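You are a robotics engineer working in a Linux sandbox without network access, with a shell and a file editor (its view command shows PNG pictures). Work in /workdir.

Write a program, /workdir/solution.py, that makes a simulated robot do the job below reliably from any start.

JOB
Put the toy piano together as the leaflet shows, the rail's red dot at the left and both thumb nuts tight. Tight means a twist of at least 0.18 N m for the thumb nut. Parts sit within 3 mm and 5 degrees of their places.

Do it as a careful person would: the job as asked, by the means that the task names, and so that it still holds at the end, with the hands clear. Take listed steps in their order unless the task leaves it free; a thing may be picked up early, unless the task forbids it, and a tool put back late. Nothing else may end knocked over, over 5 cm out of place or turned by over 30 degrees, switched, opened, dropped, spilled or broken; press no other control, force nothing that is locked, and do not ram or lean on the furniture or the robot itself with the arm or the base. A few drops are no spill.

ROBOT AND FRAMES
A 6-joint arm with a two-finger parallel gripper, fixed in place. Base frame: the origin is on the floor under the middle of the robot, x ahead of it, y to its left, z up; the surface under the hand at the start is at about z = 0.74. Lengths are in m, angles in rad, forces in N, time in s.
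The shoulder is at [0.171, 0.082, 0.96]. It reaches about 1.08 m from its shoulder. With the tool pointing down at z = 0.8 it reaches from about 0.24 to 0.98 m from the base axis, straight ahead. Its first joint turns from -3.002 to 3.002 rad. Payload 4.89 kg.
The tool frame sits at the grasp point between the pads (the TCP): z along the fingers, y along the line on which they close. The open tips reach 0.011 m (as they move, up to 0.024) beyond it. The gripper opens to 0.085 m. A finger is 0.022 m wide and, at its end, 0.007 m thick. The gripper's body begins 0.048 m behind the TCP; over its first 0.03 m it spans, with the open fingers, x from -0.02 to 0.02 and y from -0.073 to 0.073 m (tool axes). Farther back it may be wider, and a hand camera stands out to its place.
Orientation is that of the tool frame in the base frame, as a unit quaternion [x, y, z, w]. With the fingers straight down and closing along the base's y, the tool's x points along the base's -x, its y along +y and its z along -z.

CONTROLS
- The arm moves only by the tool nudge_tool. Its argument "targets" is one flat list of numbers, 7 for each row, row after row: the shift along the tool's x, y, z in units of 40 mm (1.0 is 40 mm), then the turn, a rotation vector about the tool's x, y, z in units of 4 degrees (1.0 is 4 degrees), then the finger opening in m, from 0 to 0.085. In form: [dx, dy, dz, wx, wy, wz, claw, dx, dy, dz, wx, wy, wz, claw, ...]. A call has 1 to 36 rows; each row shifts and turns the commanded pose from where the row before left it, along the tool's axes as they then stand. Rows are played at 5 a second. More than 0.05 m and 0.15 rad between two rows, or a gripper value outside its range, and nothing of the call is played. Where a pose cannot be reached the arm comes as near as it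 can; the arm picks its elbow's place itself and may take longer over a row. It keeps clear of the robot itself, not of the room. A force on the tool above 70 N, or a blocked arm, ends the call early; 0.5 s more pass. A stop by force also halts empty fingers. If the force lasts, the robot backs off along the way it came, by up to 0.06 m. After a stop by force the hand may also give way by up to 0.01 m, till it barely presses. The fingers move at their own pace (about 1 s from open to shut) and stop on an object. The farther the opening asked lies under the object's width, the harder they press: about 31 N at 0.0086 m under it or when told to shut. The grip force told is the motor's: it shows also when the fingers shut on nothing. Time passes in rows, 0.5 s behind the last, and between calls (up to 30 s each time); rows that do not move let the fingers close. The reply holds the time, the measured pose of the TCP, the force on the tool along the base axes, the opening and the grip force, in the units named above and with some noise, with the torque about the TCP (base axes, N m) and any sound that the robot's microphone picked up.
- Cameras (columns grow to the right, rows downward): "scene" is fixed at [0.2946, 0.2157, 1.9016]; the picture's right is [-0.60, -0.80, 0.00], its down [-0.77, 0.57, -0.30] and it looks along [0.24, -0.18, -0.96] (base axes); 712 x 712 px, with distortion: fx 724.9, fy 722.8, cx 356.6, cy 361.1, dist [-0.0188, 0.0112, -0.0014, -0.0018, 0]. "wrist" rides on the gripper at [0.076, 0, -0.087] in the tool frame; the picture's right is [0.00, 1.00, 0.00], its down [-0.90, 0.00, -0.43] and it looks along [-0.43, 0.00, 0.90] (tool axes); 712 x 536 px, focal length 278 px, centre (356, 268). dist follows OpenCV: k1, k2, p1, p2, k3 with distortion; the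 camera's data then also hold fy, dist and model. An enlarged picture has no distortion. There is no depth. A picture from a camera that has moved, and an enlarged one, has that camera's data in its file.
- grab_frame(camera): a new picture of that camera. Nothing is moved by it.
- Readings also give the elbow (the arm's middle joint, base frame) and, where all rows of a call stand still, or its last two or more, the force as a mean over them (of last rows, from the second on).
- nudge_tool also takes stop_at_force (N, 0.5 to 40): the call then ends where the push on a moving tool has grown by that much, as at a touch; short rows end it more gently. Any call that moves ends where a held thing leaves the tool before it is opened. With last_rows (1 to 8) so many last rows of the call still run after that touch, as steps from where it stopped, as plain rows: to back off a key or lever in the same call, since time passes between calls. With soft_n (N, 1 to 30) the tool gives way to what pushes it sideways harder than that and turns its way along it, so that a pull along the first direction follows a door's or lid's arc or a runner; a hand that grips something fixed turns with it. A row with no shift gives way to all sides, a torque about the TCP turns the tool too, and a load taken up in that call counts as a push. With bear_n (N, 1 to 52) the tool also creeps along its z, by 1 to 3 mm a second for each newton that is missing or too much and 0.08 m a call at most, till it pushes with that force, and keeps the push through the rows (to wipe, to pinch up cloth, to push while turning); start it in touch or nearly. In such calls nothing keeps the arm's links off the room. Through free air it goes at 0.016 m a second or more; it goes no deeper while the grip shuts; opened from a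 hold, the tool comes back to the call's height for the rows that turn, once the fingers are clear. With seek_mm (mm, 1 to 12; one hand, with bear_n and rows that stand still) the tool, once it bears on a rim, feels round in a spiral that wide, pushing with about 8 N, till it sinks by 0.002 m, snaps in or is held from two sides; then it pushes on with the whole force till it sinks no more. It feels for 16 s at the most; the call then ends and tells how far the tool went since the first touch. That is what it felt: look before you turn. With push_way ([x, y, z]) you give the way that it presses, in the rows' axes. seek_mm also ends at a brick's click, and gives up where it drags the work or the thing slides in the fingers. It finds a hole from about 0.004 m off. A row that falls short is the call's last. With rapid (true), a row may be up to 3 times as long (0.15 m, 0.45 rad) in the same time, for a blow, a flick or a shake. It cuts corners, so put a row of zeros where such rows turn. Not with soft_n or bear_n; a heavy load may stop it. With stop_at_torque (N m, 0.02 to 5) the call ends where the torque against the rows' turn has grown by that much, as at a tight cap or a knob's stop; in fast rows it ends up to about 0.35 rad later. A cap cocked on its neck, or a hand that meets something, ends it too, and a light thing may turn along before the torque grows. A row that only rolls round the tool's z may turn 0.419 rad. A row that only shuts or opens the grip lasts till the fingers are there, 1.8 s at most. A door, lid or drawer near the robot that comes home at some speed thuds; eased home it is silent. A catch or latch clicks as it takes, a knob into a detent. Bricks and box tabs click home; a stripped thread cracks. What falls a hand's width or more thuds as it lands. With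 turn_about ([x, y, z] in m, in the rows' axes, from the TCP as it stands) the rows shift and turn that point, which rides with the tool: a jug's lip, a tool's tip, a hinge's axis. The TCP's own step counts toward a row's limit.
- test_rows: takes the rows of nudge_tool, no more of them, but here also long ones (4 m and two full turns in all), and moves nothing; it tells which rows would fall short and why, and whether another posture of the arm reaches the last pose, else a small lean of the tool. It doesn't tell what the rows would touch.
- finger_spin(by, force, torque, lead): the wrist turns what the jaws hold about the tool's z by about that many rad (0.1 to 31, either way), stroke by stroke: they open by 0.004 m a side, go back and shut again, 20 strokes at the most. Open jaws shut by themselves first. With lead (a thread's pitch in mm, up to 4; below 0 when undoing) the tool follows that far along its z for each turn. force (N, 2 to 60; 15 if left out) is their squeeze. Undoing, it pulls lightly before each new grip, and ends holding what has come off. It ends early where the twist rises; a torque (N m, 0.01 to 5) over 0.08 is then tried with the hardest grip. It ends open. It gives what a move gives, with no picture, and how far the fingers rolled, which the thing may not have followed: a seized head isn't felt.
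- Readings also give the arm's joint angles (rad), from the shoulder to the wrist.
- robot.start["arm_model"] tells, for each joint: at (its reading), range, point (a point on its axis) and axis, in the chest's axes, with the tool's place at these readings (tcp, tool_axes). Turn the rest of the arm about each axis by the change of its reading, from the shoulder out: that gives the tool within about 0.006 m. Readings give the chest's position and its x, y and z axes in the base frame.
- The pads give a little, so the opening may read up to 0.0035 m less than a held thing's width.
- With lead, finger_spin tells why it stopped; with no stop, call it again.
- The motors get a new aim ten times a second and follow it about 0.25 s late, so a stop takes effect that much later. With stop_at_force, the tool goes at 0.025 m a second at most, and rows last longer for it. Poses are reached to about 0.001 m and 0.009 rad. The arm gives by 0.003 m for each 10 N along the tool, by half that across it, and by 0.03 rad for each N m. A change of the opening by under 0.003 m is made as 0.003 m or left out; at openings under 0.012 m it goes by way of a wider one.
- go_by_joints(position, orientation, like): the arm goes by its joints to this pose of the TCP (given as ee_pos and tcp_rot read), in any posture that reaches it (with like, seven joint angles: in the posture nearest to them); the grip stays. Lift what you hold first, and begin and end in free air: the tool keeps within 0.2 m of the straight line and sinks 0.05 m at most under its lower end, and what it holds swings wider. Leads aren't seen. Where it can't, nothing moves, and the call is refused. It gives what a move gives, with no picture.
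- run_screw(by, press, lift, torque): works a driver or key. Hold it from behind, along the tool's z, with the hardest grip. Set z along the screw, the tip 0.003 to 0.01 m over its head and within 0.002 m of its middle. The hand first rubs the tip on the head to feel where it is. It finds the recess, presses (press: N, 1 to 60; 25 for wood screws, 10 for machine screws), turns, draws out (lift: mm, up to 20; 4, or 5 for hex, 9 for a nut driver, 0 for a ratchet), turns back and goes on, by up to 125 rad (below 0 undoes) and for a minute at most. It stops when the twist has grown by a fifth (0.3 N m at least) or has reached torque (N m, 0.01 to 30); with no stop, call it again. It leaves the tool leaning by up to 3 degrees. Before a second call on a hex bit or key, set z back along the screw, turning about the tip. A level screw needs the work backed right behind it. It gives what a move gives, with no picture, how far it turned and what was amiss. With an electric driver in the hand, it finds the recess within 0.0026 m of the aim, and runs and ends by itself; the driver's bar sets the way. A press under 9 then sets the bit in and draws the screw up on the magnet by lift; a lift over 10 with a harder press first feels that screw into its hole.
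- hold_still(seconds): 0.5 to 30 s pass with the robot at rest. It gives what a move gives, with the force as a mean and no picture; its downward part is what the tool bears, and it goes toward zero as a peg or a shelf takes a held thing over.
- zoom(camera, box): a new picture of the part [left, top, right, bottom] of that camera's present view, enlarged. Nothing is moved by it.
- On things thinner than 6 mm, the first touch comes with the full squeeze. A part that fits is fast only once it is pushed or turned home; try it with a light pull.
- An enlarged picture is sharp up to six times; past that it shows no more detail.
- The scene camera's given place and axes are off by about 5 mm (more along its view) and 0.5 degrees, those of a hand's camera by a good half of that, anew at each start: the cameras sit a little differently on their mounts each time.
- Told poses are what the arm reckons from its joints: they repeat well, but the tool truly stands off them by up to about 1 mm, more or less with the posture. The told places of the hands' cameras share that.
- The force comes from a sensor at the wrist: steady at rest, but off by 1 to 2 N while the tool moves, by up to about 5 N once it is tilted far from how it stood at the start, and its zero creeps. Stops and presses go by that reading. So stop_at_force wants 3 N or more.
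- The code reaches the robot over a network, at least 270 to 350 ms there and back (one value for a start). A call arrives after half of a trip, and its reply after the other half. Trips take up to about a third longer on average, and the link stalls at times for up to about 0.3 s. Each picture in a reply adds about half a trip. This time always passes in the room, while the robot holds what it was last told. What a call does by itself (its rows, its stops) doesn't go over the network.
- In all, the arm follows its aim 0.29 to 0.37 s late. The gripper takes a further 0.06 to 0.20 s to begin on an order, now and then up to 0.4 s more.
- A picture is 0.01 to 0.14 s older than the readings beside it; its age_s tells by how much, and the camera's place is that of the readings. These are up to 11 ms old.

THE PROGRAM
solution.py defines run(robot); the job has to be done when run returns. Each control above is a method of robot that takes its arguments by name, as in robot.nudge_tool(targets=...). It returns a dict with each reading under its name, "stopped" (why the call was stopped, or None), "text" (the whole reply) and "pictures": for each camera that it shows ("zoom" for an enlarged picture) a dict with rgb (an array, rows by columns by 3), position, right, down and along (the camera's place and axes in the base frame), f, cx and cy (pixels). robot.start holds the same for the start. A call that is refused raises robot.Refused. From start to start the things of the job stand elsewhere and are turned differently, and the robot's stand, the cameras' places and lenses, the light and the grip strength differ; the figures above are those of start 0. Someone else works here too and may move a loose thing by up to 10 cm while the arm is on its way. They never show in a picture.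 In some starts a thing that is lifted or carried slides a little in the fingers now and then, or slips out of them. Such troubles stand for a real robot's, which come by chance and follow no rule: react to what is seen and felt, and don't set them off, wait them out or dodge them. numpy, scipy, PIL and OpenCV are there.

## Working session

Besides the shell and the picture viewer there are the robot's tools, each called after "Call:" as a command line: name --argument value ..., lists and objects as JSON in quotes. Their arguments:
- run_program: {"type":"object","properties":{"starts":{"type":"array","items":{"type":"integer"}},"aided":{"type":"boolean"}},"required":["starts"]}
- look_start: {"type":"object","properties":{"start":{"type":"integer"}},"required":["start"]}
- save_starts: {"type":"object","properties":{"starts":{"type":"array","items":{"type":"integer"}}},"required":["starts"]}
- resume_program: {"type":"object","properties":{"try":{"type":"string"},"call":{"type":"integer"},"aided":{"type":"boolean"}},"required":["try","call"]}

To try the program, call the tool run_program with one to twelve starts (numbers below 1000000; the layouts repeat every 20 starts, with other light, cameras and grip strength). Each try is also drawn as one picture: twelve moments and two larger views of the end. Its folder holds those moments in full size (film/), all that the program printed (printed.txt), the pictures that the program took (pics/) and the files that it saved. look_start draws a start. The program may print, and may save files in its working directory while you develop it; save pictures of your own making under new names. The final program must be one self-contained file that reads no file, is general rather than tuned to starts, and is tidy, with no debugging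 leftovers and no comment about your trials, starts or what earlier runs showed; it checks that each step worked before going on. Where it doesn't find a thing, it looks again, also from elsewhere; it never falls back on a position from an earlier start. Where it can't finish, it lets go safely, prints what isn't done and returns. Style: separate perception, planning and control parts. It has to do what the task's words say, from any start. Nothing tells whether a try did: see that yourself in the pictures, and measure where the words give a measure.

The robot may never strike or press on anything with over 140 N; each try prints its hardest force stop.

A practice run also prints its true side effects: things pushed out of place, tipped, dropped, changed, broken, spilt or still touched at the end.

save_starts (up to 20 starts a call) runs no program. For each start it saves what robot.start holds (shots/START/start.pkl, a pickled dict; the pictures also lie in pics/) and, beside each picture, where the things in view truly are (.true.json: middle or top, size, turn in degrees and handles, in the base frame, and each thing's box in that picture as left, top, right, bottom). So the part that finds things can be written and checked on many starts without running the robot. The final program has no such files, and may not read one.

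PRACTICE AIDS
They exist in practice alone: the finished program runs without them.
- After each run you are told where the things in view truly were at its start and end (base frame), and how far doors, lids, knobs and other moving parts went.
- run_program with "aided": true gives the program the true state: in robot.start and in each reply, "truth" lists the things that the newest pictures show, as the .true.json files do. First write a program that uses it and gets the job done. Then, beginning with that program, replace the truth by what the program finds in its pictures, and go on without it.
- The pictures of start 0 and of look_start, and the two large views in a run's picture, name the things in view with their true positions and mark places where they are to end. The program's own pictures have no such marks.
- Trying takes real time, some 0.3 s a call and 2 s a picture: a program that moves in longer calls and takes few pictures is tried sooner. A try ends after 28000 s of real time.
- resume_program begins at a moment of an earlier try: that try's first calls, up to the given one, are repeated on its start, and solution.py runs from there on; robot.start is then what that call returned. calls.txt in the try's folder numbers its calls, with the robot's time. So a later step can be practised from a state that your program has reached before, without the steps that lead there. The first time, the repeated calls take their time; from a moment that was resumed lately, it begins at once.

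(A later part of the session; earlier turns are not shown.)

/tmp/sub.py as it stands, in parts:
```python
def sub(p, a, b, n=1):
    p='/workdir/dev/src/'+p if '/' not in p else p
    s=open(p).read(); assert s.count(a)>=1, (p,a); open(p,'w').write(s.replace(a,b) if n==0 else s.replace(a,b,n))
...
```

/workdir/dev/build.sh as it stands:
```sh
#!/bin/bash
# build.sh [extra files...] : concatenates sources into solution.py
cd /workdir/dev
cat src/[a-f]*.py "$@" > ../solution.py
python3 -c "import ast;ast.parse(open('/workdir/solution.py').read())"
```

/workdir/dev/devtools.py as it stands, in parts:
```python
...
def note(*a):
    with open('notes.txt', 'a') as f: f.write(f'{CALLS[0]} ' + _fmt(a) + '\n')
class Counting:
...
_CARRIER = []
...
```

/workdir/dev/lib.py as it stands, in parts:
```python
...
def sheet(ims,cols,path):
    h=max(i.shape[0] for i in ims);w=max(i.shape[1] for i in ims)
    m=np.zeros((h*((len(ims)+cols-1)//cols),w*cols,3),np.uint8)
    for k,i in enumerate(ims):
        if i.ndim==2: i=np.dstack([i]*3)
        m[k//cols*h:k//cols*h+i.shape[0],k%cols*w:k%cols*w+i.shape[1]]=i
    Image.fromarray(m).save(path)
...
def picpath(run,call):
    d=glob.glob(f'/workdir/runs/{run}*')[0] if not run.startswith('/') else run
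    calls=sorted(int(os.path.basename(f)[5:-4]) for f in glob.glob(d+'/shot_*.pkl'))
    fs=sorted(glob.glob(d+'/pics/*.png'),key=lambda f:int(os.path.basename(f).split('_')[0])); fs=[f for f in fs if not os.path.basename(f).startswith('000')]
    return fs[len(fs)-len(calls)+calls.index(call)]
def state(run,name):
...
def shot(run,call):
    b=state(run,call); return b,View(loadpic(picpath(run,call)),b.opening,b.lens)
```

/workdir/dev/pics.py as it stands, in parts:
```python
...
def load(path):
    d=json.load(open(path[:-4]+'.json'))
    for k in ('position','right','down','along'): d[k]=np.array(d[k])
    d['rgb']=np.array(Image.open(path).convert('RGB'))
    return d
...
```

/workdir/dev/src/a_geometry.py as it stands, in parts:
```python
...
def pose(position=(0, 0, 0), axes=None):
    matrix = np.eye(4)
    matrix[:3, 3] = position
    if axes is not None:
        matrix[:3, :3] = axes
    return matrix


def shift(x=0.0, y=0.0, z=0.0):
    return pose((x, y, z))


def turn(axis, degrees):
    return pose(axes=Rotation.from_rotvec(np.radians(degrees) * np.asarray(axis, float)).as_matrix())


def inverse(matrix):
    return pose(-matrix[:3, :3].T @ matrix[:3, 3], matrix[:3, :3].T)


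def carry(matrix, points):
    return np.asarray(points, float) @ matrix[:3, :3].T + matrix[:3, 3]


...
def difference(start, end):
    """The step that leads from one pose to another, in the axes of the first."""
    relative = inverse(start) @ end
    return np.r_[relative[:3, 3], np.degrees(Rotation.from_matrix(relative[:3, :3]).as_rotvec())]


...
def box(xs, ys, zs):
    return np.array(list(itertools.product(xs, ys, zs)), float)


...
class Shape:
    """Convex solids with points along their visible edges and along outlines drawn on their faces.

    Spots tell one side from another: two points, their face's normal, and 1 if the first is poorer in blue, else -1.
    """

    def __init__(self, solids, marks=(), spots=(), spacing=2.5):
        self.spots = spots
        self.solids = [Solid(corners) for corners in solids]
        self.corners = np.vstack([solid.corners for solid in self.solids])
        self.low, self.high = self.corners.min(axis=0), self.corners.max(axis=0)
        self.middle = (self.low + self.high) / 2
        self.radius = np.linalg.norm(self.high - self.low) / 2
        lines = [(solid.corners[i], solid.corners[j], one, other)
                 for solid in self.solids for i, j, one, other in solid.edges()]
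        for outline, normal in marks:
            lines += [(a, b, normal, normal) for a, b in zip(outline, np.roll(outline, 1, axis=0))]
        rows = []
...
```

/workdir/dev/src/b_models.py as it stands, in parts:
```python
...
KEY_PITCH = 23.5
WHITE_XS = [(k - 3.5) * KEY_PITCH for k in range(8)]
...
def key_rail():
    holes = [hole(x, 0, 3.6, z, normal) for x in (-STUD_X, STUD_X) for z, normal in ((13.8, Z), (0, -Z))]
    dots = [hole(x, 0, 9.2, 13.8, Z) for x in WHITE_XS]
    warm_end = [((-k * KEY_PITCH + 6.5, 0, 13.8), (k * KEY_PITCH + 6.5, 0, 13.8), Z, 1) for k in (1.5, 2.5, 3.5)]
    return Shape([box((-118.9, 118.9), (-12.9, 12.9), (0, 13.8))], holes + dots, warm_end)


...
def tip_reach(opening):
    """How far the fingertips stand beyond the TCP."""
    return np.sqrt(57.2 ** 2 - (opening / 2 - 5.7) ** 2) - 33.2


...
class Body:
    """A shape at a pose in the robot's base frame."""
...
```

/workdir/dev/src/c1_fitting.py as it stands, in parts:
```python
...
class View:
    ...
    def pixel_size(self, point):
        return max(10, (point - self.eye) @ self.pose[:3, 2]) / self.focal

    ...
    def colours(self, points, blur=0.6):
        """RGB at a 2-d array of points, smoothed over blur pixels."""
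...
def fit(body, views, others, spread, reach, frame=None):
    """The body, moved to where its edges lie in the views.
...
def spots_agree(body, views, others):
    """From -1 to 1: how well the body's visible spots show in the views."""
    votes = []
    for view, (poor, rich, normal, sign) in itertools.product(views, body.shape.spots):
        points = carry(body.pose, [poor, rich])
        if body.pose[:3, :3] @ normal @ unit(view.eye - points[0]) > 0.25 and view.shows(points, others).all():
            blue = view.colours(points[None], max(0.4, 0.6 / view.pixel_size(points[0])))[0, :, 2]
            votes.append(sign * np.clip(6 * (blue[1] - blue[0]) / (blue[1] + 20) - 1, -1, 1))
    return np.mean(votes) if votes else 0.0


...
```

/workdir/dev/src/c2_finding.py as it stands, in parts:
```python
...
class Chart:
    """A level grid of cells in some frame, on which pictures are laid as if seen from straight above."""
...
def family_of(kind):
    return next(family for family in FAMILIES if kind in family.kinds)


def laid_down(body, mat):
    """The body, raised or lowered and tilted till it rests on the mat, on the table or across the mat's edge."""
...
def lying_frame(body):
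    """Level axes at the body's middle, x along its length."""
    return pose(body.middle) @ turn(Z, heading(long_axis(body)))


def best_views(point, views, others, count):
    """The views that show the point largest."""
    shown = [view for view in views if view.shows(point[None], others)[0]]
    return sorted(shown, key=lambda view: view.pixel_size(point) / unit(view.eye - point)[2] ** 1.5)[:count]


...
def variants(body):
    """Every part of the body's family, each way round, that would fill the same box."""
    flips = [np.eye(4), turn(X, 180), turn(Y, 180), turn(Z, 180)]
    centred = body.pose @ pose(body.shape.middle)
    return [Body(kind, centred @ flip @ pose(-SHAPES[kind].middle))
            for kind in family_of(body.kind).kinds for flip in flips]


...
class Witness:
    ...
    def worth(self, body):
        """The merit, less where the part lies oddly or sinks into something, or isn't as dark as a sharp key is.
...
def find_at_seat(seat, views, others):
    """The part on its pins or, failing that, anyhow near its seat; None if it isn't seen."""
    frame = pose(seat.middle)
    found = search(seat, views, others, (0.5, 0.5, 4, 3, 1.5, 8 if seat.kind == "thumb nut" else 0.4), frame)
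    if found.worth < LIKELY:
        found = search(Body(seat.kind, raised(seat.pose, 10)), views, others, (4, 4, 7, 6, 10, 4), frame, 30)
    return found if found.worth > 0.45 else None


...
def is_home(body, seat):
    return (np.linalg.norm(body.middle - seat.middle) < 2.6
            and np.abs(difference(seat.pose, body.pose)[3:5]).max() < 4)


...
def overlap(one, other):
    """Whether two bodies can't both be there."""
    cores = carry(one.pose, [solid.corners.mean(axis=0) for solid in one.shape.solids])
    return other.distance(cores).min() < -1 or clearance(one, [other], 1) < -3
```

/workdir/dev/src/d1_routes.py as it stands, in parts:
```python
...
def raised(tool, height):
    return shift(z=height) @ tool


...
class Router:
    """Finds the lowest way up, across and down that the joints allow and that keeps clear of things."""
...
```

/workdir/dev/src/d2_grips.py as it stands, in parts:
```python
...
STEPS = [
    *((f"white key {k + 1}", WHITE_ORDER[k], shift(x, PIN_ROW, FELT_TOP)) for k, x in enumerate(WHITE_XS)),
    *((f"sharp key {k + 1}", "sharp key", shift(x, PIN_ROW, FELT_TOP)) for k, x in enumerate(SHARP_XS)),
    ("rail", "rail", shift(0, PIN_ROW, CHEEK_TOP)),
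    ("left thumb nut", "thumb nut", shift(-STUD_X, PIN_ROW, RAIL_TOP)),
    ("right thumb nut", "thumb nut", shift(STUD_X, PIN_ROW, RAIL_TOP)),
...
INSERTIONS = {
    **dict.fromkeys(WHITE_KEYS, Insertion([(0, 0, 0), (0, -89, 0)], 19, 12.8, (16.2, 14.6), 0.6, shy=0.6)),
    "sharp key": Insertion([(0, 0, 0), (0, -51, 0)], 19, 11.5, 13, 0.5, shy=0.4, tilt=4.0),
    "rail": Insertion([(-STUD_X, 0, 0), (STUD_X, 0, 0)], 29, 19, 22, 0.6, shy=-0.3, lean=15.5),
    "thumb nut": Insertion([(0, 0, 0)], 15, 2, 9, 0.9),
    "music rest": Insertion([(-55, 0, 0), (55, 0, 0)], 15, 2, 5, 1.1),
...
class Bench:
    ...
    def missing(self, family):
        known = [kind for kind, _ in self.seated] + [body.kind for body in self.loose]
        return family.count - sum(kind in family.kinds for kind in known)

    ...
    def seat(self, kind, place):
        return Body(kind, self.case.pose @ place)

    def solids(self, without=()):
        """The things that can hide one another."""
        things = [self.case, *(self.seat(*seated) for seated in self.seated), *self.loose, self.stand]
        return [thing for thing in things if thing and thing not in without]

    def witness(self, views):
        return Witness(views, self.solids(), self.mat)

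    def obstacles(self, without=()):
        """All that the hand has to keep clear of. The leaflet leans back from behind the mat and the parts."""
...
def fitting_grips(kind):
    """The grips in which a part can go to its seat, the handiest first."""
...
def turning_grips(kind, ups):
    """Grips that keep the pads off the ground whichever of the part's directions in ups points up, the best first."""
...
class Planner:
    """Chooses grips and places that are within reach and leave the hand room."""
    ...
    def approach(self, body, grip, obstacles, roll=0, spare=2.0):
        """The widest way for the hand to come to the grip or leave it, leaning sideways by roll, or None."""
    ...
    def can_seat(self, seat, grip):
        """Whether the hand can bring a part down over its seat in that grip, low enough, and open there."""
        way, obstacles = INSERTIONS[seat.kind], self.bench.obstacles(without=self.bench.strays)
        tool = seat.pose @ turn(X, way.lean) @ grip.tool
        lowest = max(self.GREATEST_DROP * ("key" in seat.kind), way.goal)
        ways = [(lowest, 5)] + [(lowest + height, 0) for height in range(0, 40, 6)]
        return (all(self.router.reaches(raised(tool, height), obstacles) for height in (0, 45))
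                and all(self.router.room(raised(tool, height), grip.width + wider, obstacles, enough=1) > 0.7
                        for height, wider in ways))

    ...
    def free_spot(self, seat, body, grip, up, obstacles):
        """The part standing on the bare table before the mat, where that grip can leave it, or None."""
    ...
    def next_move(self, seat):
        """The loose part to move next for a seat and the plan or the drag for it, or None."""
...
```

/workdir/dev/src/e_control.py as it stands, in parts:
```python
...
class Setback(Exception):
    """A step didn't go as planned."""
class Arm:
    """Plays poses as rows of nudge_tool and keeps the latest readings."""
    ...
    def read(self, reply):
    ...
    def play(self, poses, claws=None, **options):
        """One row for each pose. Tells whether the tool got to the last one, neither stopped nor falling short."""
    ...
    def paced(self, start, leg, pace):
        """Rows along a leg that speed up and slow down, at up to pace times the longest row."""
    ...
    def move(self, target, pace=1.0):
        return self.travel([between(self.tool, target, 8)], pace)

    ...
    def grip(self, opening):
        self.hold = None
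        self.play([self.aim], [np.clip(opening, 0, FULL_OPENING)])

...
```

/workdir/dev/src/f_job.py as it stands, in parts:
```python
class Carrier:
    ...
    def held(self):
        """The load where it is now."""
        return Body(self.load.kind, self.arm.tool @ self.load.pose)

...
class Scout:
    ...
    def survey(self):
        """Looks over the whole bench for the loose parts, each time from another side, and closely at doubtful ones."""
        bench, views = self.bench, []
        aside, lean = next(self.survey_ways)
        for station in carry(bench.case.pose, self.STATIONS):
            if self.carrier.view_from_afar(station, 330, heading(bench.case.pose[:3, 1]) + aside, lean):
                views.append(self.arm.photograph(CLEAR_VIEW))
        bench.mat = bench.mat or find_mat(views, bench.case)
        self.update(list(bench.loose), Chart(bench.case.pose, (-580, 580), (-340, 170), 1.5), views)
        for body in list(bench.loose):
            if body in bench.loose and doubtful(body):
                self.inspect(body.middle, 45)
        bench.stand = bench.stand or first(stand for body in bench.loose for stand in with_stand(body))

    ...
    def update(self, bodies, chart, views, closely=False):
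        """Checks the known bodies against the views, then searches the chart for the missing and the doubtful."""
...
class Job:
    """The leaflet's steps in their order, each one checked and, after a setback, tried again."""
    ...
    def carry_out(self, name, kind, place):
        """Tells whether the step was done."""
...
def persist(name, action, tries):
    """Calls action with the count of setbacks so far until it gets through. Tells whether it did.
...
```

View /tmp/s.png

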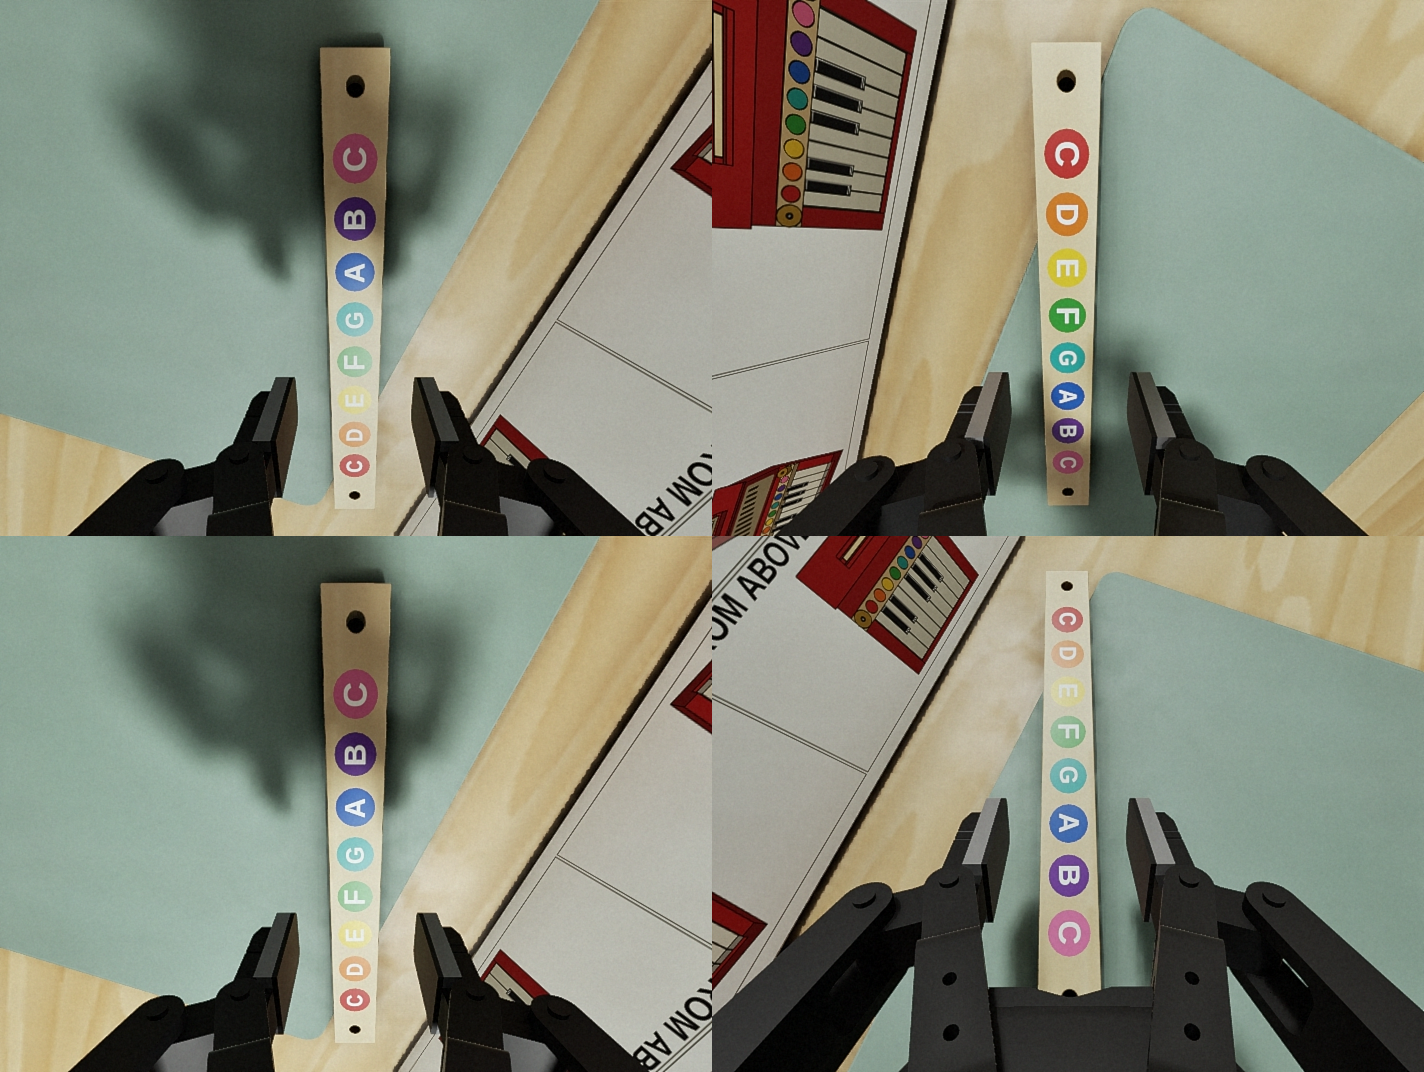

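```bash
cd /workdir/dev && cat > /tmp/t457b.py <<'E'
import sys; sys.path.insert(0,'/workdir/dev')
from lib import *
b=state('040_start457',374)
rail=[x for x in b.loose if x.kind=='rail'][0]
print(carry(inverse(b.case.pose),rail.middle),(inverse(b.case.pose)@rail.pose)[:3,:3], rail.middle)
P=Planner(Router(b.kin),b); seat=b.seat('rail',STEPS[13][2])
P.final_grips=[g for g in fitting_grips('rail') if P.can_seat(seat,g)]; print(len(P.final_grips))
obs=b.obstacles(without=[rail])
t=time.time(); gs=turning_grips('rail',np.array([rail.pose[2,:3],Z])); print(len(gs),time.time()-t)
ok=[(k,g) for k,g in enumerate(gs) if P.approach(rail,g,obs)]; print(len(ok),time.time()-t)
for k,g in ok[:400:25]:
    t=time.time(); print(k,carry(g.tool,(0,0,tip_reach(25.8))).round(),g.tool[:3,2].round(2),P.free_spot(seat,rail,g,Z,obs) is not None,round(time.time()-t,1))
E
python3 /tmp/t457b.py; awk '$1>=452 && $1<=482' ../runs/040_start457/trace.txt | cut -c1-200; grep -n "SOUND" ../runs/040_start457/notes.txt
```

```text
[ 111.3  -201.23  109.74] [[ 0.    0.39  0.92]
 [ 0.   -0.92  0.39]
 [ 1.    0.   -0.  ]] [ 242.45 -496.95  858.9 ]
0
168 0.015214204788208008
155 1.6237266063690186
0 [ 0.  0. 10.] [-0.71  0.   -0.71] False 0.6
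27 [17.  0. 10.] [-0.71  0.   -0.71] False 0.7
54 [-41.   0.   9.] [-0.59  0.   -0.81] False 0.6
81 [-58.   0.  10.] [-0.71  0.   -0.71] False 1.0
108 [-83.   0.  11.] [-0.81  0.   -0.59] False 0.8
137 [-99.   0.  10.] [-0.71  0.   -0.71] False 0.6
163 [116.   0.   9.] [-0.59  0.   -0.81] False 0.6
453 nudge_tool 11 [76.0 1.9 -18.7] [14.3 -28.1 57.7] 85.00 -> [476.2 -519.7 1013.0] 85.10 [0.10 0.30 -0.30] [-0.05 -0.04 -0.02] None{}
455 nudge_tool 17 [-4.1 -64.6 2.0] [-56.2 -0.1 -106.0] 85.00 -> [419.9 -574.9 1012.7] 85.10 [-0.30 -0.30 -0.40] [0.07 -0.05 0.03] None{}
457 nudge_tool 12 [-86.0 420.4 64.8] [12.1 33.2 57.6] 85.00 -> [624.7 -171.6 987.1] 85.10 [-0.5 0.7 -0.1] [-0.09 -0.10 0.01] None{}
459 nudge_tool 8 [2.1 -259.5 1.1] [0.07 -0.01 0.11] 85.00 -> [440.9 -355.5 986.3] 85.10 [-0.5 1.5 0.0] [-0.21 -0.07 0.00] None{}
461 nudge_tool 8 [2.3 -259.5 -44.5] [-0.18 -0.05 -0.12] 85.00 -> [256.3 -538.0 1030.1] 85.10 [-0.5 1.4 -0.2] [-0.20 -0.07 0.00] None{}
463 nudge_tool 8 [-6.7 -259.8 44.1] [0.11 0.08 0.16] 85.00 -> [71.2 -721.0 984.5] 85.10 [-0.8 1.9 0.6] [-0.27 -0.13 0.00] None{}
465 nudge_tool 8 [-116.3 -61.5 -7.6] [1.1 -13.0 44.0] 85.00 -> [66.1 -854.8 994.5] 85.10 [-0.6 1.1 0.1] [-0.15 -0.09 0.01] None{}
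467 nudge_tool 8 [53.0 243.6 3.5] [-0.9 12.9 -44.1] 85.00 -> [284.0 -722.1 984.9] 85.10 [-0.7 1.2 0.4] [-0.18 -0.12 0.00] None{}
469 nudge_tool 13 [7.1 479.3 -1.0] [-0.09 -0.12 -0.16] 85.00 -> [623.8 -383.7 986.0] 85.10 [-0.9 1.2 0.1] [-0.17 -0.14 -0.01] None{}
471 nudge_tool 8 [-2.2 240.7 -0.3] [-0.03 -0.13 0.07] 85.00 -> [794.9 -214.3 986.1] 85.10 [-1.6 0.5 -0.4] [-0.05 -0.24 -0.03] None{}
473 nudge_tool 5 [-81.4 -97.6 -9.6] [-0.6 -12.7 -20.4] 85.00 -> [800.3 -343.3 995.0] 85.10 [-0.4 0.9 0.6] [-0.10 -0.04 0.00] None{}
475 nudge_tool 7 [-12.3 -210.4 7.7] [0.5 13.0 20.4] 85.00 -> [694.0 -526.0 985.7] 85.10 [-0.1 2.1 0.3] [-0.29 -0.02 0.02] None{}
477 nudge_tool 11 [-9.9 -385.8 -5.3] [0.5 -13.1 21.7] 85.00 -> [381.9 -756.7 993.6] 85.10 [0.0 0.9 0.9] [-0.09 0.00 -0.01] None{}
479 nudge_tool 6 [-45.4 -175.7 11.9] [2.7 -9.9 11.6] 85.00 -> [228.8 -855.7 992.1] 85.10 [-0.1 0.8 0.1] [-0.09 -0.04 0.00] None{}
481 nudge_tool 11 [357.7 96.9 -75.7] [22.5 -4.3 62.5] 85.00 -> [456.8 -530.5 942.8] 85.10 [-0.2 1.4 0.7] [-0.16 -0.10 0.06] None{}
```

```bash
cd /workdir/dev && grep -iE "thud|click|crack|hear" ../runs/040_start457/texts.txt | head; grep -A14 "^463 " ../runs/040_start457/texts.txt | head -30; cat > /tmp/t457c.py <<'E'
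import sys; sys.path.insert(0,'/workdir/dev')
from lib import *
ims=[]
for call in (447,449,456,458,460,462,464,466,468):
    try:
        im=np.array(Image.open(picpath('040_start457',call)).convert('RGB'))
    except Exception as e: print(call,e); continue
    im=cv2.resize(im,(474,357)); cv2.putText(im,str(call),(5,25),0,0.9,(255,0,0),2); ims.append(im)
sheet(ims,3,'/tmp/s.png')
E
python3 /tmp/t457c.py
```

```text
heard: thud
463 time: 1039.0
ee_pos: [0.0712, -0.721, 0.9845]
tcp_rot: [0.388, 0.921, 0.018, -0.041]
force: [-0.8, 1.9, 0.6]
torque: [-0.27, -0.13, 0.0]
grip_width: 0.0851
finger_force: 0.0
joint angles: [-1.719, 0.602, 0.0, 1.171, 1.719, 1.641, -0.92]
elbow: [0.0309, -0.2389, 1.3099]
joints allow a turn about the tool's z of: [3.84, -2.094]
chest position: [0.0001, -0.0001, 0.9601]
chest axes: [[1.0, -0.0001, 0.0], [0.0001, 1.0, 0.0], [0.0, 0.0, 1.0]]
465 time: 1042.3
ee_pos: [0.0661, -0.8548, 0.9945]
tcp_rot: [0.701, 0.71, -0.047, 0.048]
```

View /tmp/s.png

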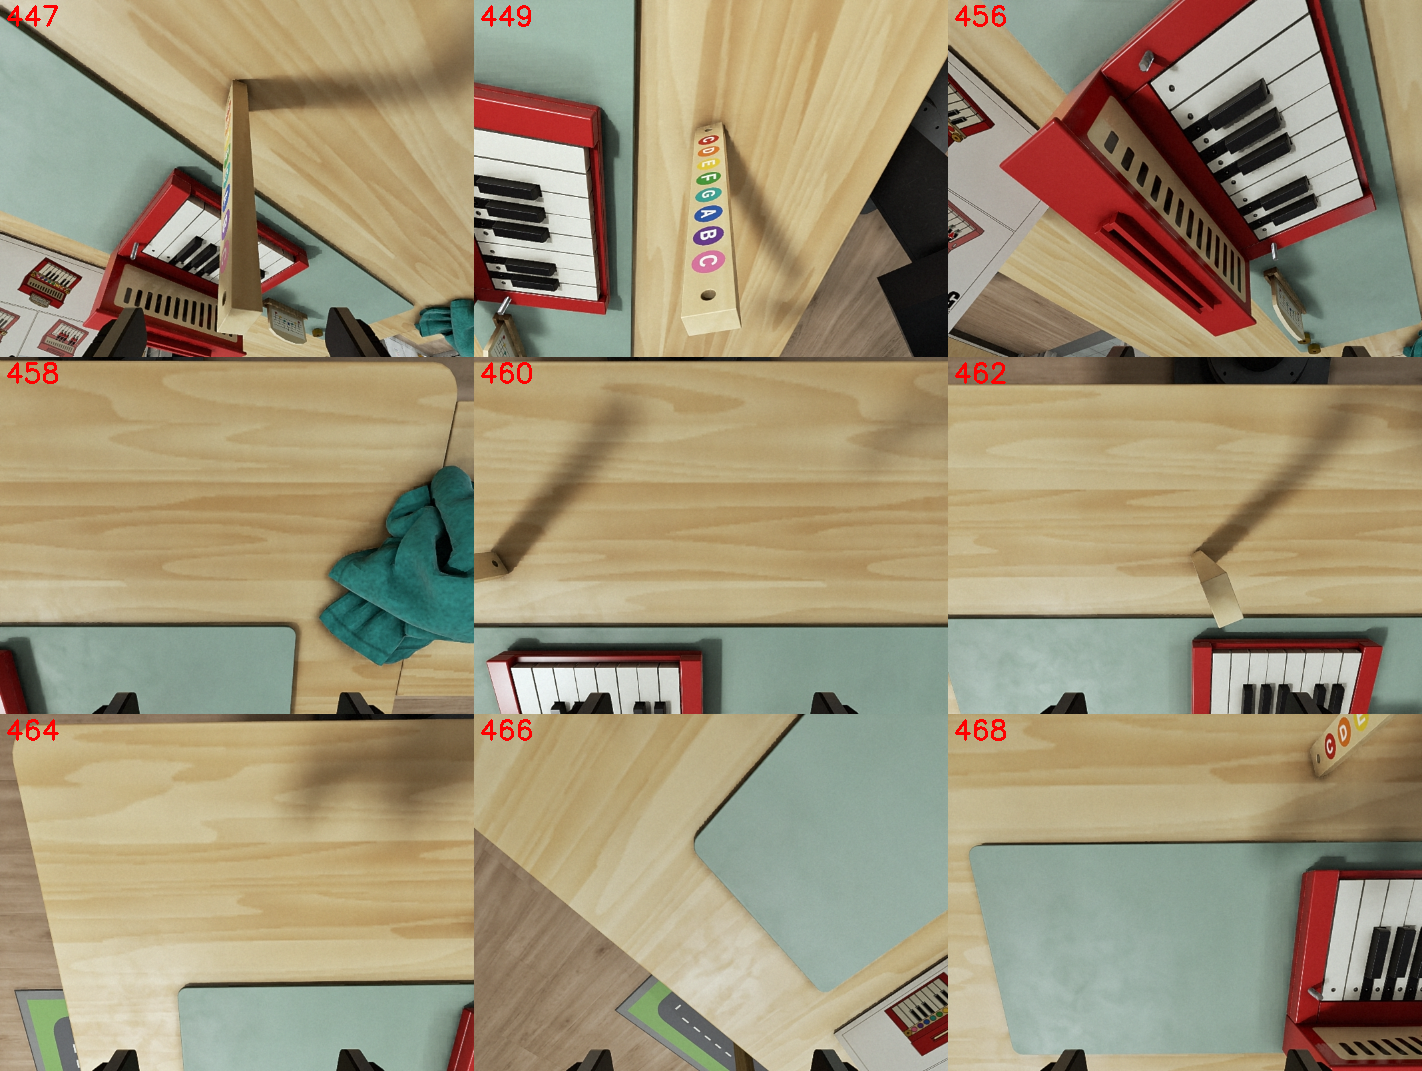

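```bash
cd /workdir/dev && awk '/^[0-9]+ time/{c=$1} /heard/{print FILENAME, c, $0}' ../runs/039_*/texts.txt ../runs/040_*/texts.txt; cat > /tmp/e3.py <<'E'
exec(open('/tmp/sub.py').read())
sub('a_geometry.py', '''    Spots tell one side from another: two points, their face's normal, and 1 if the first is poorer in blue, else -1.
    """

    def __init__(self, solids, marks=(), spots=(), spacing=2.5):
        self.spots = spots
''', '''    Spots tell one side from another: two points, their face's normal, and 1 if the first is poorer in blue, else -1.
    Spots that lie far apart may be lit differently, so they are told by hue.
    """

    def __init__(self, solids, marks=(), spots=(), by_hue=False, spacing=2.5):
        self.spots, self.by_hue = spots, by_hue
''')
sub('b_models.py', '''    warm_end = [((-k * KEY_PITCH + 6.5, 0, 13.8), (k * KEY_PITCH + 6.5, 0, 13.8), Z, 1) for k in (1.5, 2.5, 3.5)]
    return Shape([box((-118.9, 118.9), (-12.9, 12.9), (0, 13.8))], holes + dots, warm_end)
''', '''    warm_to_cool = [((warm + 6.5, 0, 13.8), (cool + 6.5, 0, 13.8), Z, 1)
                    for warm in WHITE_XS[1:3] for cool in WHITE_XS[5:7]]
    return Shape([box((-118.9, 118.9), (-12.9, 12.9), (0, 13.8))], holes + dots, warm_to_cool, by_hue=True)
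''')
sub('c1_fitting.py', '''            blue = view.colours(points[None], max(0.4, 0.6 / view.pixel_size(points[0])))[0, :, 2]
''', '''            red, _, blue = view.colours(points[None], max(0.4, 0.6 / view.pixel_size(points[0])))[0].T
            if body.shape.by_hue:
                blue = 255 * blue / (red + blue + 1)
''')
sub('c2_finding.py', '''    return found if found.worth > 0.45 else None
''', '''    if seat.kind == "rail" and spots_agree(found, views, others) < 0:
        found.pose = found.pose @ turn(Z, 180)
    return found if found.worth > 0.45 else None
''')
sub('c2_finding.py', '''    return (np.linalg.norm(body.middle - seat.middle) < 2.6
            and np.abs(difference(seat.pose, body.pose)[3:5]).max() < 4)
''', '''    angles = difference(seat.pose, body.pose)[3:] * (1, 1, seat.kind != "thumb nut")
    return np.linalg.norm(body.middle - seat.middle) < 2.6 and np.abs(angles).max() < 4
''')
sub('d2_grips.py', '''        way, obstacles = INSERTIONS[seat.kind], self.bench.obstacles(without=self.bench.strays)
''', '''        bench, way = self.bench, INSERTIONS[seat.kind]
        obstacles = bench.obstacles(without=bench.strays + [part for part in bench.loose if part.kind == seat.kind])
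''')
sub('f_job.py', '''        self.update(list(bench.loose), Chart(bench.case.pose, (-580, 580), (-340, 170), 1.5), views)
''', '''        known = list(bench.loose)
        self.update(known, Chart(bench.case.pose, (-580, 580), (-340, 170), 1.5), views)
        for body in known:
            if bench.missing(family_of(body.kind)) > 0 and not any(overlap(body, other) for other in bench.loose):
                bench.loose.append(Body(body.kind, body.pose))
''')
sub('f_job.py', '''"""Looks over the whole bench for the loose parts, each time from another side, and closely at doubtful ones."""''',
'''"""Looks over the whole bench for the loose parts, each time from another side.

        Then looks closely at the doubtful ones, and where a part was that no longer shows anywhere.
        """''')
E
python3 /tmp/e3.py; cat > /tmp/rails.py <<'E'
import sys,re; sys.path.insert(0,'/workdir/dev')
from lib import *
from multiprocessing import Pool
def one(d):
    run=os.path.basename(d); out=[]
    L=open(d+'/notes.txt').read().split('\n')
    i=[k for k,l in enumerate(L) if '== rail' in l][0]; j=[k for k,l in enumerate(L) if '== left' in l][0]
    for l in L[i:j]:
        call=int(l.split()[0])
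        if ' seen rail' in l:
            b,v=shot(run,call); r=[x for x in b.loose if x.kind=='rail'][0]; b.loose.remove(r); w=b.witness([v])
            fs=[fit(var,[v],w.others,np.array((2,2,.3,.5,.2,2)),7,lying_frame(var)) for var in variants(r)]
            out.append(f'seen{call} '+'/'.join(f'{w.worth(f):.2f}' for f in fs)+f' sp {spots_agree(fs[0],[v],w.others):.2f}')
        if '  check' in l and 'again' not in l:
            b,v=shot(run,call); seat=b.seat('rail',STEPS[13][2]); f=find_at_seat(seat,[v],b.solids())
            out.append(f'check{call} sp {spots_agree(f,[v],b.solids()):.2f} {is_home(f,seat)}')
    b=state(run,'survey'); r=[x for x in b.loose if x.kind=='rail'][0]; b.loose.remove(r)
    vs=[shot(run,c)[1] for c in sorted(int(os.path.basename(f)[5:-4]) for f in glob.glob(d+'/shot_*.pkl'))[5:17]]
    for v in vs: v.lens=b.lens
    near=best_views(r.middle,vs,b.solids(),3); out.append('survey '+' '.join(f'{spots_agree(r,[v],b.solids()):.1f}' for v in near))
    return run+' '+' | '.join(out)
with Pool(8) as p: print('\n'.join(p.map(one,sorted(glob.glob('/workdir/runs/039_*')+glob.glob('/workdir/runs/040_*')))))
E
OMP_NUM_THREADS=1 OPENBLAS_NUM_THREADS=1 python3 /tmp/rails.py
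```

```text
../runs/039_start446/texts.txt 370 heard: thud
../runs/039_start446/texts.txt 462 heard: thud
../runs/039_start447/texts.txt 443 heard: thud
../runs/039_start455/texts.txt 251 heard: thud
../runs/040_start457/texts.txt 545 heard: thud
../runs/040_start461/texts.txt 201 heard: thud
../runs/040_start461/texts.txt 261 heard: thud
039_start440 seen340 0.96/0.84/0.84/0.80 sp 1.00 | check353 sp 1.00 True | survey 1.0 1.0 1.0
039_start441 seen298 1.01/0.90/0.90/0.85 sp 1.00 | check313 sp 1.00 True | survey 1.0 1.0 1.0
039_start442 seen294 1.00/0.90/0.90/0.84 sp 1.00 | check308 sp 1.00 True | survey 1.0 1.0 1.0
039_start443 seen286 0.96/0.83/0.83/0.80 sp 1.00 | check299 sp 1.00 True | survey 1.0 1.0 0.9
039_start444 seen366 0.99/0.88/0.88/0.83 sp 1.00 | check384 sp 1.00 True | survey 1.0 1.0 0.6
039_start445 seen296 0.96/0.83/0.83/0.80 sp 1.00 | check315 sp 1.00 True | survey 1.0 1.0 1.0
039_start446 seen317 0.99/0.88/0.88/0.83 sp 1.00 | seen344 0.99/0.88/0.88/0.83 sp 1.00 | check362 sp 1.00 True | survey 1.0 1.0 1.0
039_start447 seen338 1.01/0.88/0.88/0.85 sp 1.00 | check362 sp 1.00 True | survey 1.0 0.7 1.0
039_start448 seen388 0.99/0.87/0.87/0.83 sp 1.00 | check403 sp 1.00 True | survey 1.0 1.0 0.5
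039_start449 seen286 0.97/0.87/0.87/0.81 sp 1.00 | check305 sp 1.00 True | survey 1.0 1.0 1.0
039_start455 seen446 0.96/0.82/0.82/0.80 sp 1.00 | check468 sp 1.00 True | survey 0.9 1.0 0.7
039_start456 seen556 0.91/0.79/0.79/0.75 sp 1.00 | check569 sp 1.00 True | survey 1.0 1.0 1.0
040_start450 seen291 0.96/0.83/0.83/0.80 sp 1.00 | check310 sp 1.00 True | survey 1.0 1.0 1.0
040_start451 seen295 0.98/0.86/0.86/0.82 sp 1.00 | check317 sp 1.00 True | survey 1.0 0.9 1.0
040_start452 seen450 0.95/0.83/0.83/0.79 sp 1.00 | check467 sp 1.00 True | survey 1.0 1.0 1.0
040_start453 seen279 0.94/0.78/0.78/0.78 sp 1.00 | check310 sp 1.00 True | survey 1.0 1.0 0.7
040_start454 seen304 0.95/0.81/0.81/0.79 sp 1.00 | check318 sp 1.00 True | survey 1.0 1.0 1.0
040_start457 seen348 0.92/0.84/0.84/0.77 sp 0.83 | seen350 0.83/0.87/0.87/0.99 sp -1.00 | seen352 0.92/0.84/0.84/0.77 sp 0.81 | seen354 0.82/0.76/0.89/0.82 sp 0.00 | seen653 0.93/0.83/0.83/0.78 sp 0.86 | check672 sp 1.00 True | survey 1.0 0.3 0.0
040_start458 seen394 0.95/0.82/0.82/0.79 sp 1.00 | check413 sp 1.00 True | survey 1.0 0.0 1.0
040_start459 seen311 0.99/0.86/0.86/0.83 sp 1.00 | check331 sp 1.00 True | survey 1.0 0.1 0.7
040_start460 seen338 0.96/0.84/0.84/0.80 sp 1.00 | check357 sp 1.00 True | survey 1.0 1.0 1.0
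040_start461 seen360 0.96/0.86/0.85/0.80 sp 1.00 | seen382 0.96/0.86/0.86/0.80 sp 1.00 | check399 sp 1.00 True | survey 1.0 1.0 1.0
040_start462 seen321 0.92/0.80/0.80/0.76 sp 1.00 | check340 sp 1.00 True | survey 1.0 1.0 1.0
040_start463 seen467 0.98/0.87/0.87/0.82 sp 1.00 | check486 sp 1.00 True | survey 1.0 1.0 1.0
```

```bash
cd /workdir/dev && cat x8.py x9.py resume.sh; cat > /tmp/rails2.py <<'E'
import sys,re; sys.path.insert(0,'/workdir/dev')
from lib import *
from multiprocessing import Pool
def one(d):
    run=os.path.basename(d); out=[]
    for name,lie,at in (('side',turn(X,90),(0,-200)),('side2',turn(Z,40)@turn(X,-90),(250,-40)),('down',turn(Z,-20)@turn(X,180),(270,0))):
        b=state(run,'13'); r=[x for x in b.loose if x.kind=='rail'][0]; b.loose.remove(r)
        r=laid_down(Body('rail',b.case.pose@shift(*at)@lie@pose(-r.shape.middle)),b.mat); r.worth=.9; b.loose.append(r)
        P=Planner(Router(b.kin),b); seat=b.seat('rail',STEPS[13][2]); seq=[]; t=time.process_time()
        for _ in range(5):
            m=P.next_move(seat)
            if m is None: seq.append('NONE'); break
            part,plan=m
            if isinstance(plan,Drag): seq.append('drag'); break
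            if plan.spot is None: seq.append('ok'); break
            seq.append(part.kind[:4]+('r' if plan.grip.rough else '')+str(plan.spot.pose[2,:3].round().astype(int)).replace(' ','')); b.loose.remove(part); plan.spot.worth=.9; b.loose.append(plan.spot)
        out.append(name+':'+'>'.join(seq)+f' {time.process_time()-t:.0f}s')
    return run+' '+' | '.join(out)
with Pool(8) as p: print('\n'.join(p.map(one,sorted(glob.glob('/workdir/runs/039_*')+glob.glob('/workdir/runs/040_*'))[:20])))
E
OMP_NUM_THREADS=1 OPENBLAS_NUM_THREADS=1 python3 /tmp/rails2.py
```

```text
import random as _random
_INJ = dict(steps=set(), R=None)
_travel = Arm.travel
def _inj_travel(self, legs, pace=1.0, claw=None):
    c = _CARRIER[0]; n = len(c.bench.seated)
    if self.hold is not None and c.load and len(legs) == 3 and n in _INJ['steps']:
        rows, start = [], self.tool
        for leg in legs: rows += self.paced(start, leg, pace); start = leg[-1]
        if len(rows) > 4:
            _INJ['steps'].discard(n)
            k = _INJ['R'].randrange(2, len(rows) + 1); rows = (rows + rows[-1:] * 2)[:k + 2]; k = max(0, k - 2)
            self.hold = None
            self.play(rows, [self.claw] * k + [min(85, c.width + 8)] * (len(rows) - k))
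            note('SETBACK-INJECT', c.load.kind, carry(inverse(c.bench.case.pose), c.held.middle))
            raise Setback('the part was let go (test)')
    return _travel(self, legs, pace, claw)
Arm.travel = _inj_travel
_run2 = run
def run(robot):
    R = _INJ['R'] = _random.Random(int(abs(robot.start['pictures']['scene']['position'][0]) * 1e5))
    _INJ['steps'] = {R.randrange(8), R.randrange(8, 13), R.choice([14, 15]), R.choice([13, 16])}
    note('inject at', sorted(_INJ['steps']))
    _run2(robot)

def run(robot):
    robot = Counting(robot); c = resumed(robot); _CARRIER.append(c); job = job_of(c)
    exec(open('/workdir/dev/resume_code.txt').read(), dict(globals(), job=job, c=c, bench=job.bench, robot=robot))
#!/bin/bash
# resume.sh TRY shot_CALL|state_N
f=/workdir/runs/$1/$2.pkl; echo $f > /workdir/dev/resume.txt; python3 -c "import pickle;print('$1 call',pickle.load(open('$f','rb'))['calls'])"
039_start440 side:rail[100]>rail[001]>ok 2s | side2:rail[100]>rail[001]>ok 1s | down:rail[100]>rail[001]>ok 1s
039_start441 side:rail[100]>rail[001]>ok 1s | side2:rail[100]>rail[001]>ok 1s | down:rail[100]>rail[001]>ok 1s
039_start442 side:rail[100]>rail[001]>ok 2s | side2:rail[100]>rail[001]>ok 1s | down:rail[100]>rail[001]>ok 1s
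039_start443 side:rail[100]>rail[001]>ok 2s | side2:rail[100]>rail[001]>ok 1s | down:rail[100]>rail[001]>ok 1s
039_start444 side:rail[100]>rail[001]>ok 1s | side2:rail[100]>rail[001]>ok 1s | down:rail[100]>rail[001]>ok 1s
039_start445 side:rail[100]>rail[001]>ok 2s | side2:rail[100]>rail[001]>ok 1s | down:rail[100]>rail[001]>ok 1s
039_start446 side:rail[100]>rail[001]>ok 2s | side2:rail[100]>rail[001]>ok 1s | down:rail[100]>rail[001]>ok 1s
039_start447 side:rail[100]>rail[001]>ok 1s | side2:rail[100]>rail[001]>ok 1s | down:rail[100]>rail[001]>ok 1s
039_start448 side:rail[100]>rail[001]>ok 1s | side2:rail[100]>rail[001]>ok 1s | down:rail[100]>rail[001]>ok 1s
039_start449 side:rail[100]>rail[001]>ok 2s | side2:rail[100]>rail[001]>ok 1s | down:rail[100]>rail[001]>ok 1s
039_start455 side:rail[100]>rail[001]>ok 1s | side2:rail[100]>rail[001]>ok 1s | down:rail[100]>rail[001]>ok 1s
039_start456 side:rail[100]>rail[001]>ok 1s | side2:rail[100]>rail[001]>ok 1s | down:rail[100]>rail[001]>ok 1s
040_start450 side:rail[100]>rail[001]>ok 2s | side2:rail[100]>rail[001]>ok 1s | down:rail[100]>rail[001]>ok 1s
040_start451 side:rail[100]>rail[001]>ok 1s | side2:rail[100]>rail[001]>ok 1s | down:rail[100]>rail[001]>ok 1s
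040_start452 side:rail[100]>rail[001]>ok 1s | side2:rail[100]>rail[001]>ok 1s | down:rail[100]>rail[001]>ok 1s
040_start453 side:rail[100]>rail[001]>ok 1s | side2:rail[100]>rail[001]>ok 1s | down:rail[100]>rail[001]>ok 1s
040_start454 side:rail[100]>rail[001]>ok 2s | side2:rail[100]>rail[001]>ok 1s | down:rail[100]>rail[001]>ok 1s
040_start457 side:rail[100]>rail[001]>ok 1s | side2:rail[100]>rail[001]>ok 1s | down:rail[100]>rail[001]>ok 1s
040_start458 side:rail[100]>rail[001]>ok 1s | side2:rail[100]>rail[001]>ok 1s | down:rail[100]>rail[001]>ok 1s
040_start459 side:rail[100]>rail[001]>ok 1s | side2:rail[100]>rail[001]>ok 1s | down:rail[100]>rail[001]>ok 1s
```

```bash
cd /workdir/dev && cat > x10.py <<'E'

import random as _random
_INJ = dict(kinds=set(), R=None)
_travel = Arm.travel
def _inj_travel(self, legs, pace=1.0, claw=None):
    c = _CARRIER[0]
    if self.hold is not None and c.load and len(legs) == 3 and c.load.kind in _INJ['kinds']:
        rows, start = [], self.tool
        for leg in legs: rows += self.paced(start, leg, pace); start = leg[-1]
        if len(rows) > 4:
            R = _INJ['R']; _INJ['kinds'].discard(c.load.kind)
            k = R.randrange(2, len(rows) + 1); self.hold = None
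            if c.load.kind == 'rail' and R.random() < .5:
                self.play(rows[:max(2, k // 2)]); self.move(raised(self.tool, 50)); self.move(self.tool @ turn(X, R.choice([-48, 48]))); self.grip(60)
            else:
                rows = (rows + rows[-1:] * 2)[:k + 2]; k = max(0, k - 2)
                self.play(rows, [self.claw] * k + [min(85, c.width + 8)] * (len(rows) - k))
            note('SETBACK-INJECT', c.load.kind, carry(inverse(c.bench.case.pose), c.held.middle))
            raise Setback('the part was let go (test)')
    return _travel(self, legs, pace, claw)
Arm.travel = _inj_travel
def run(robot):
    robot = Counting(robot)
    _INJ['R'] = _random.Random(int(abs(robot.start['pictures']['scene']['position'][0]) * 1e5))
    _INJ['kinds'] = {'rail', 'music rest'}
    job = Job(robot); job.TRIES = 6
    persist('looking round', job.prepare, 3)
    print([job.carry_out(*STEPS[k]) for k in (13, 16)])
    persist('drawing back', job.withdraw, 3)
E
./build.sh devtools.py x10.py
```

```text
(no output)
```

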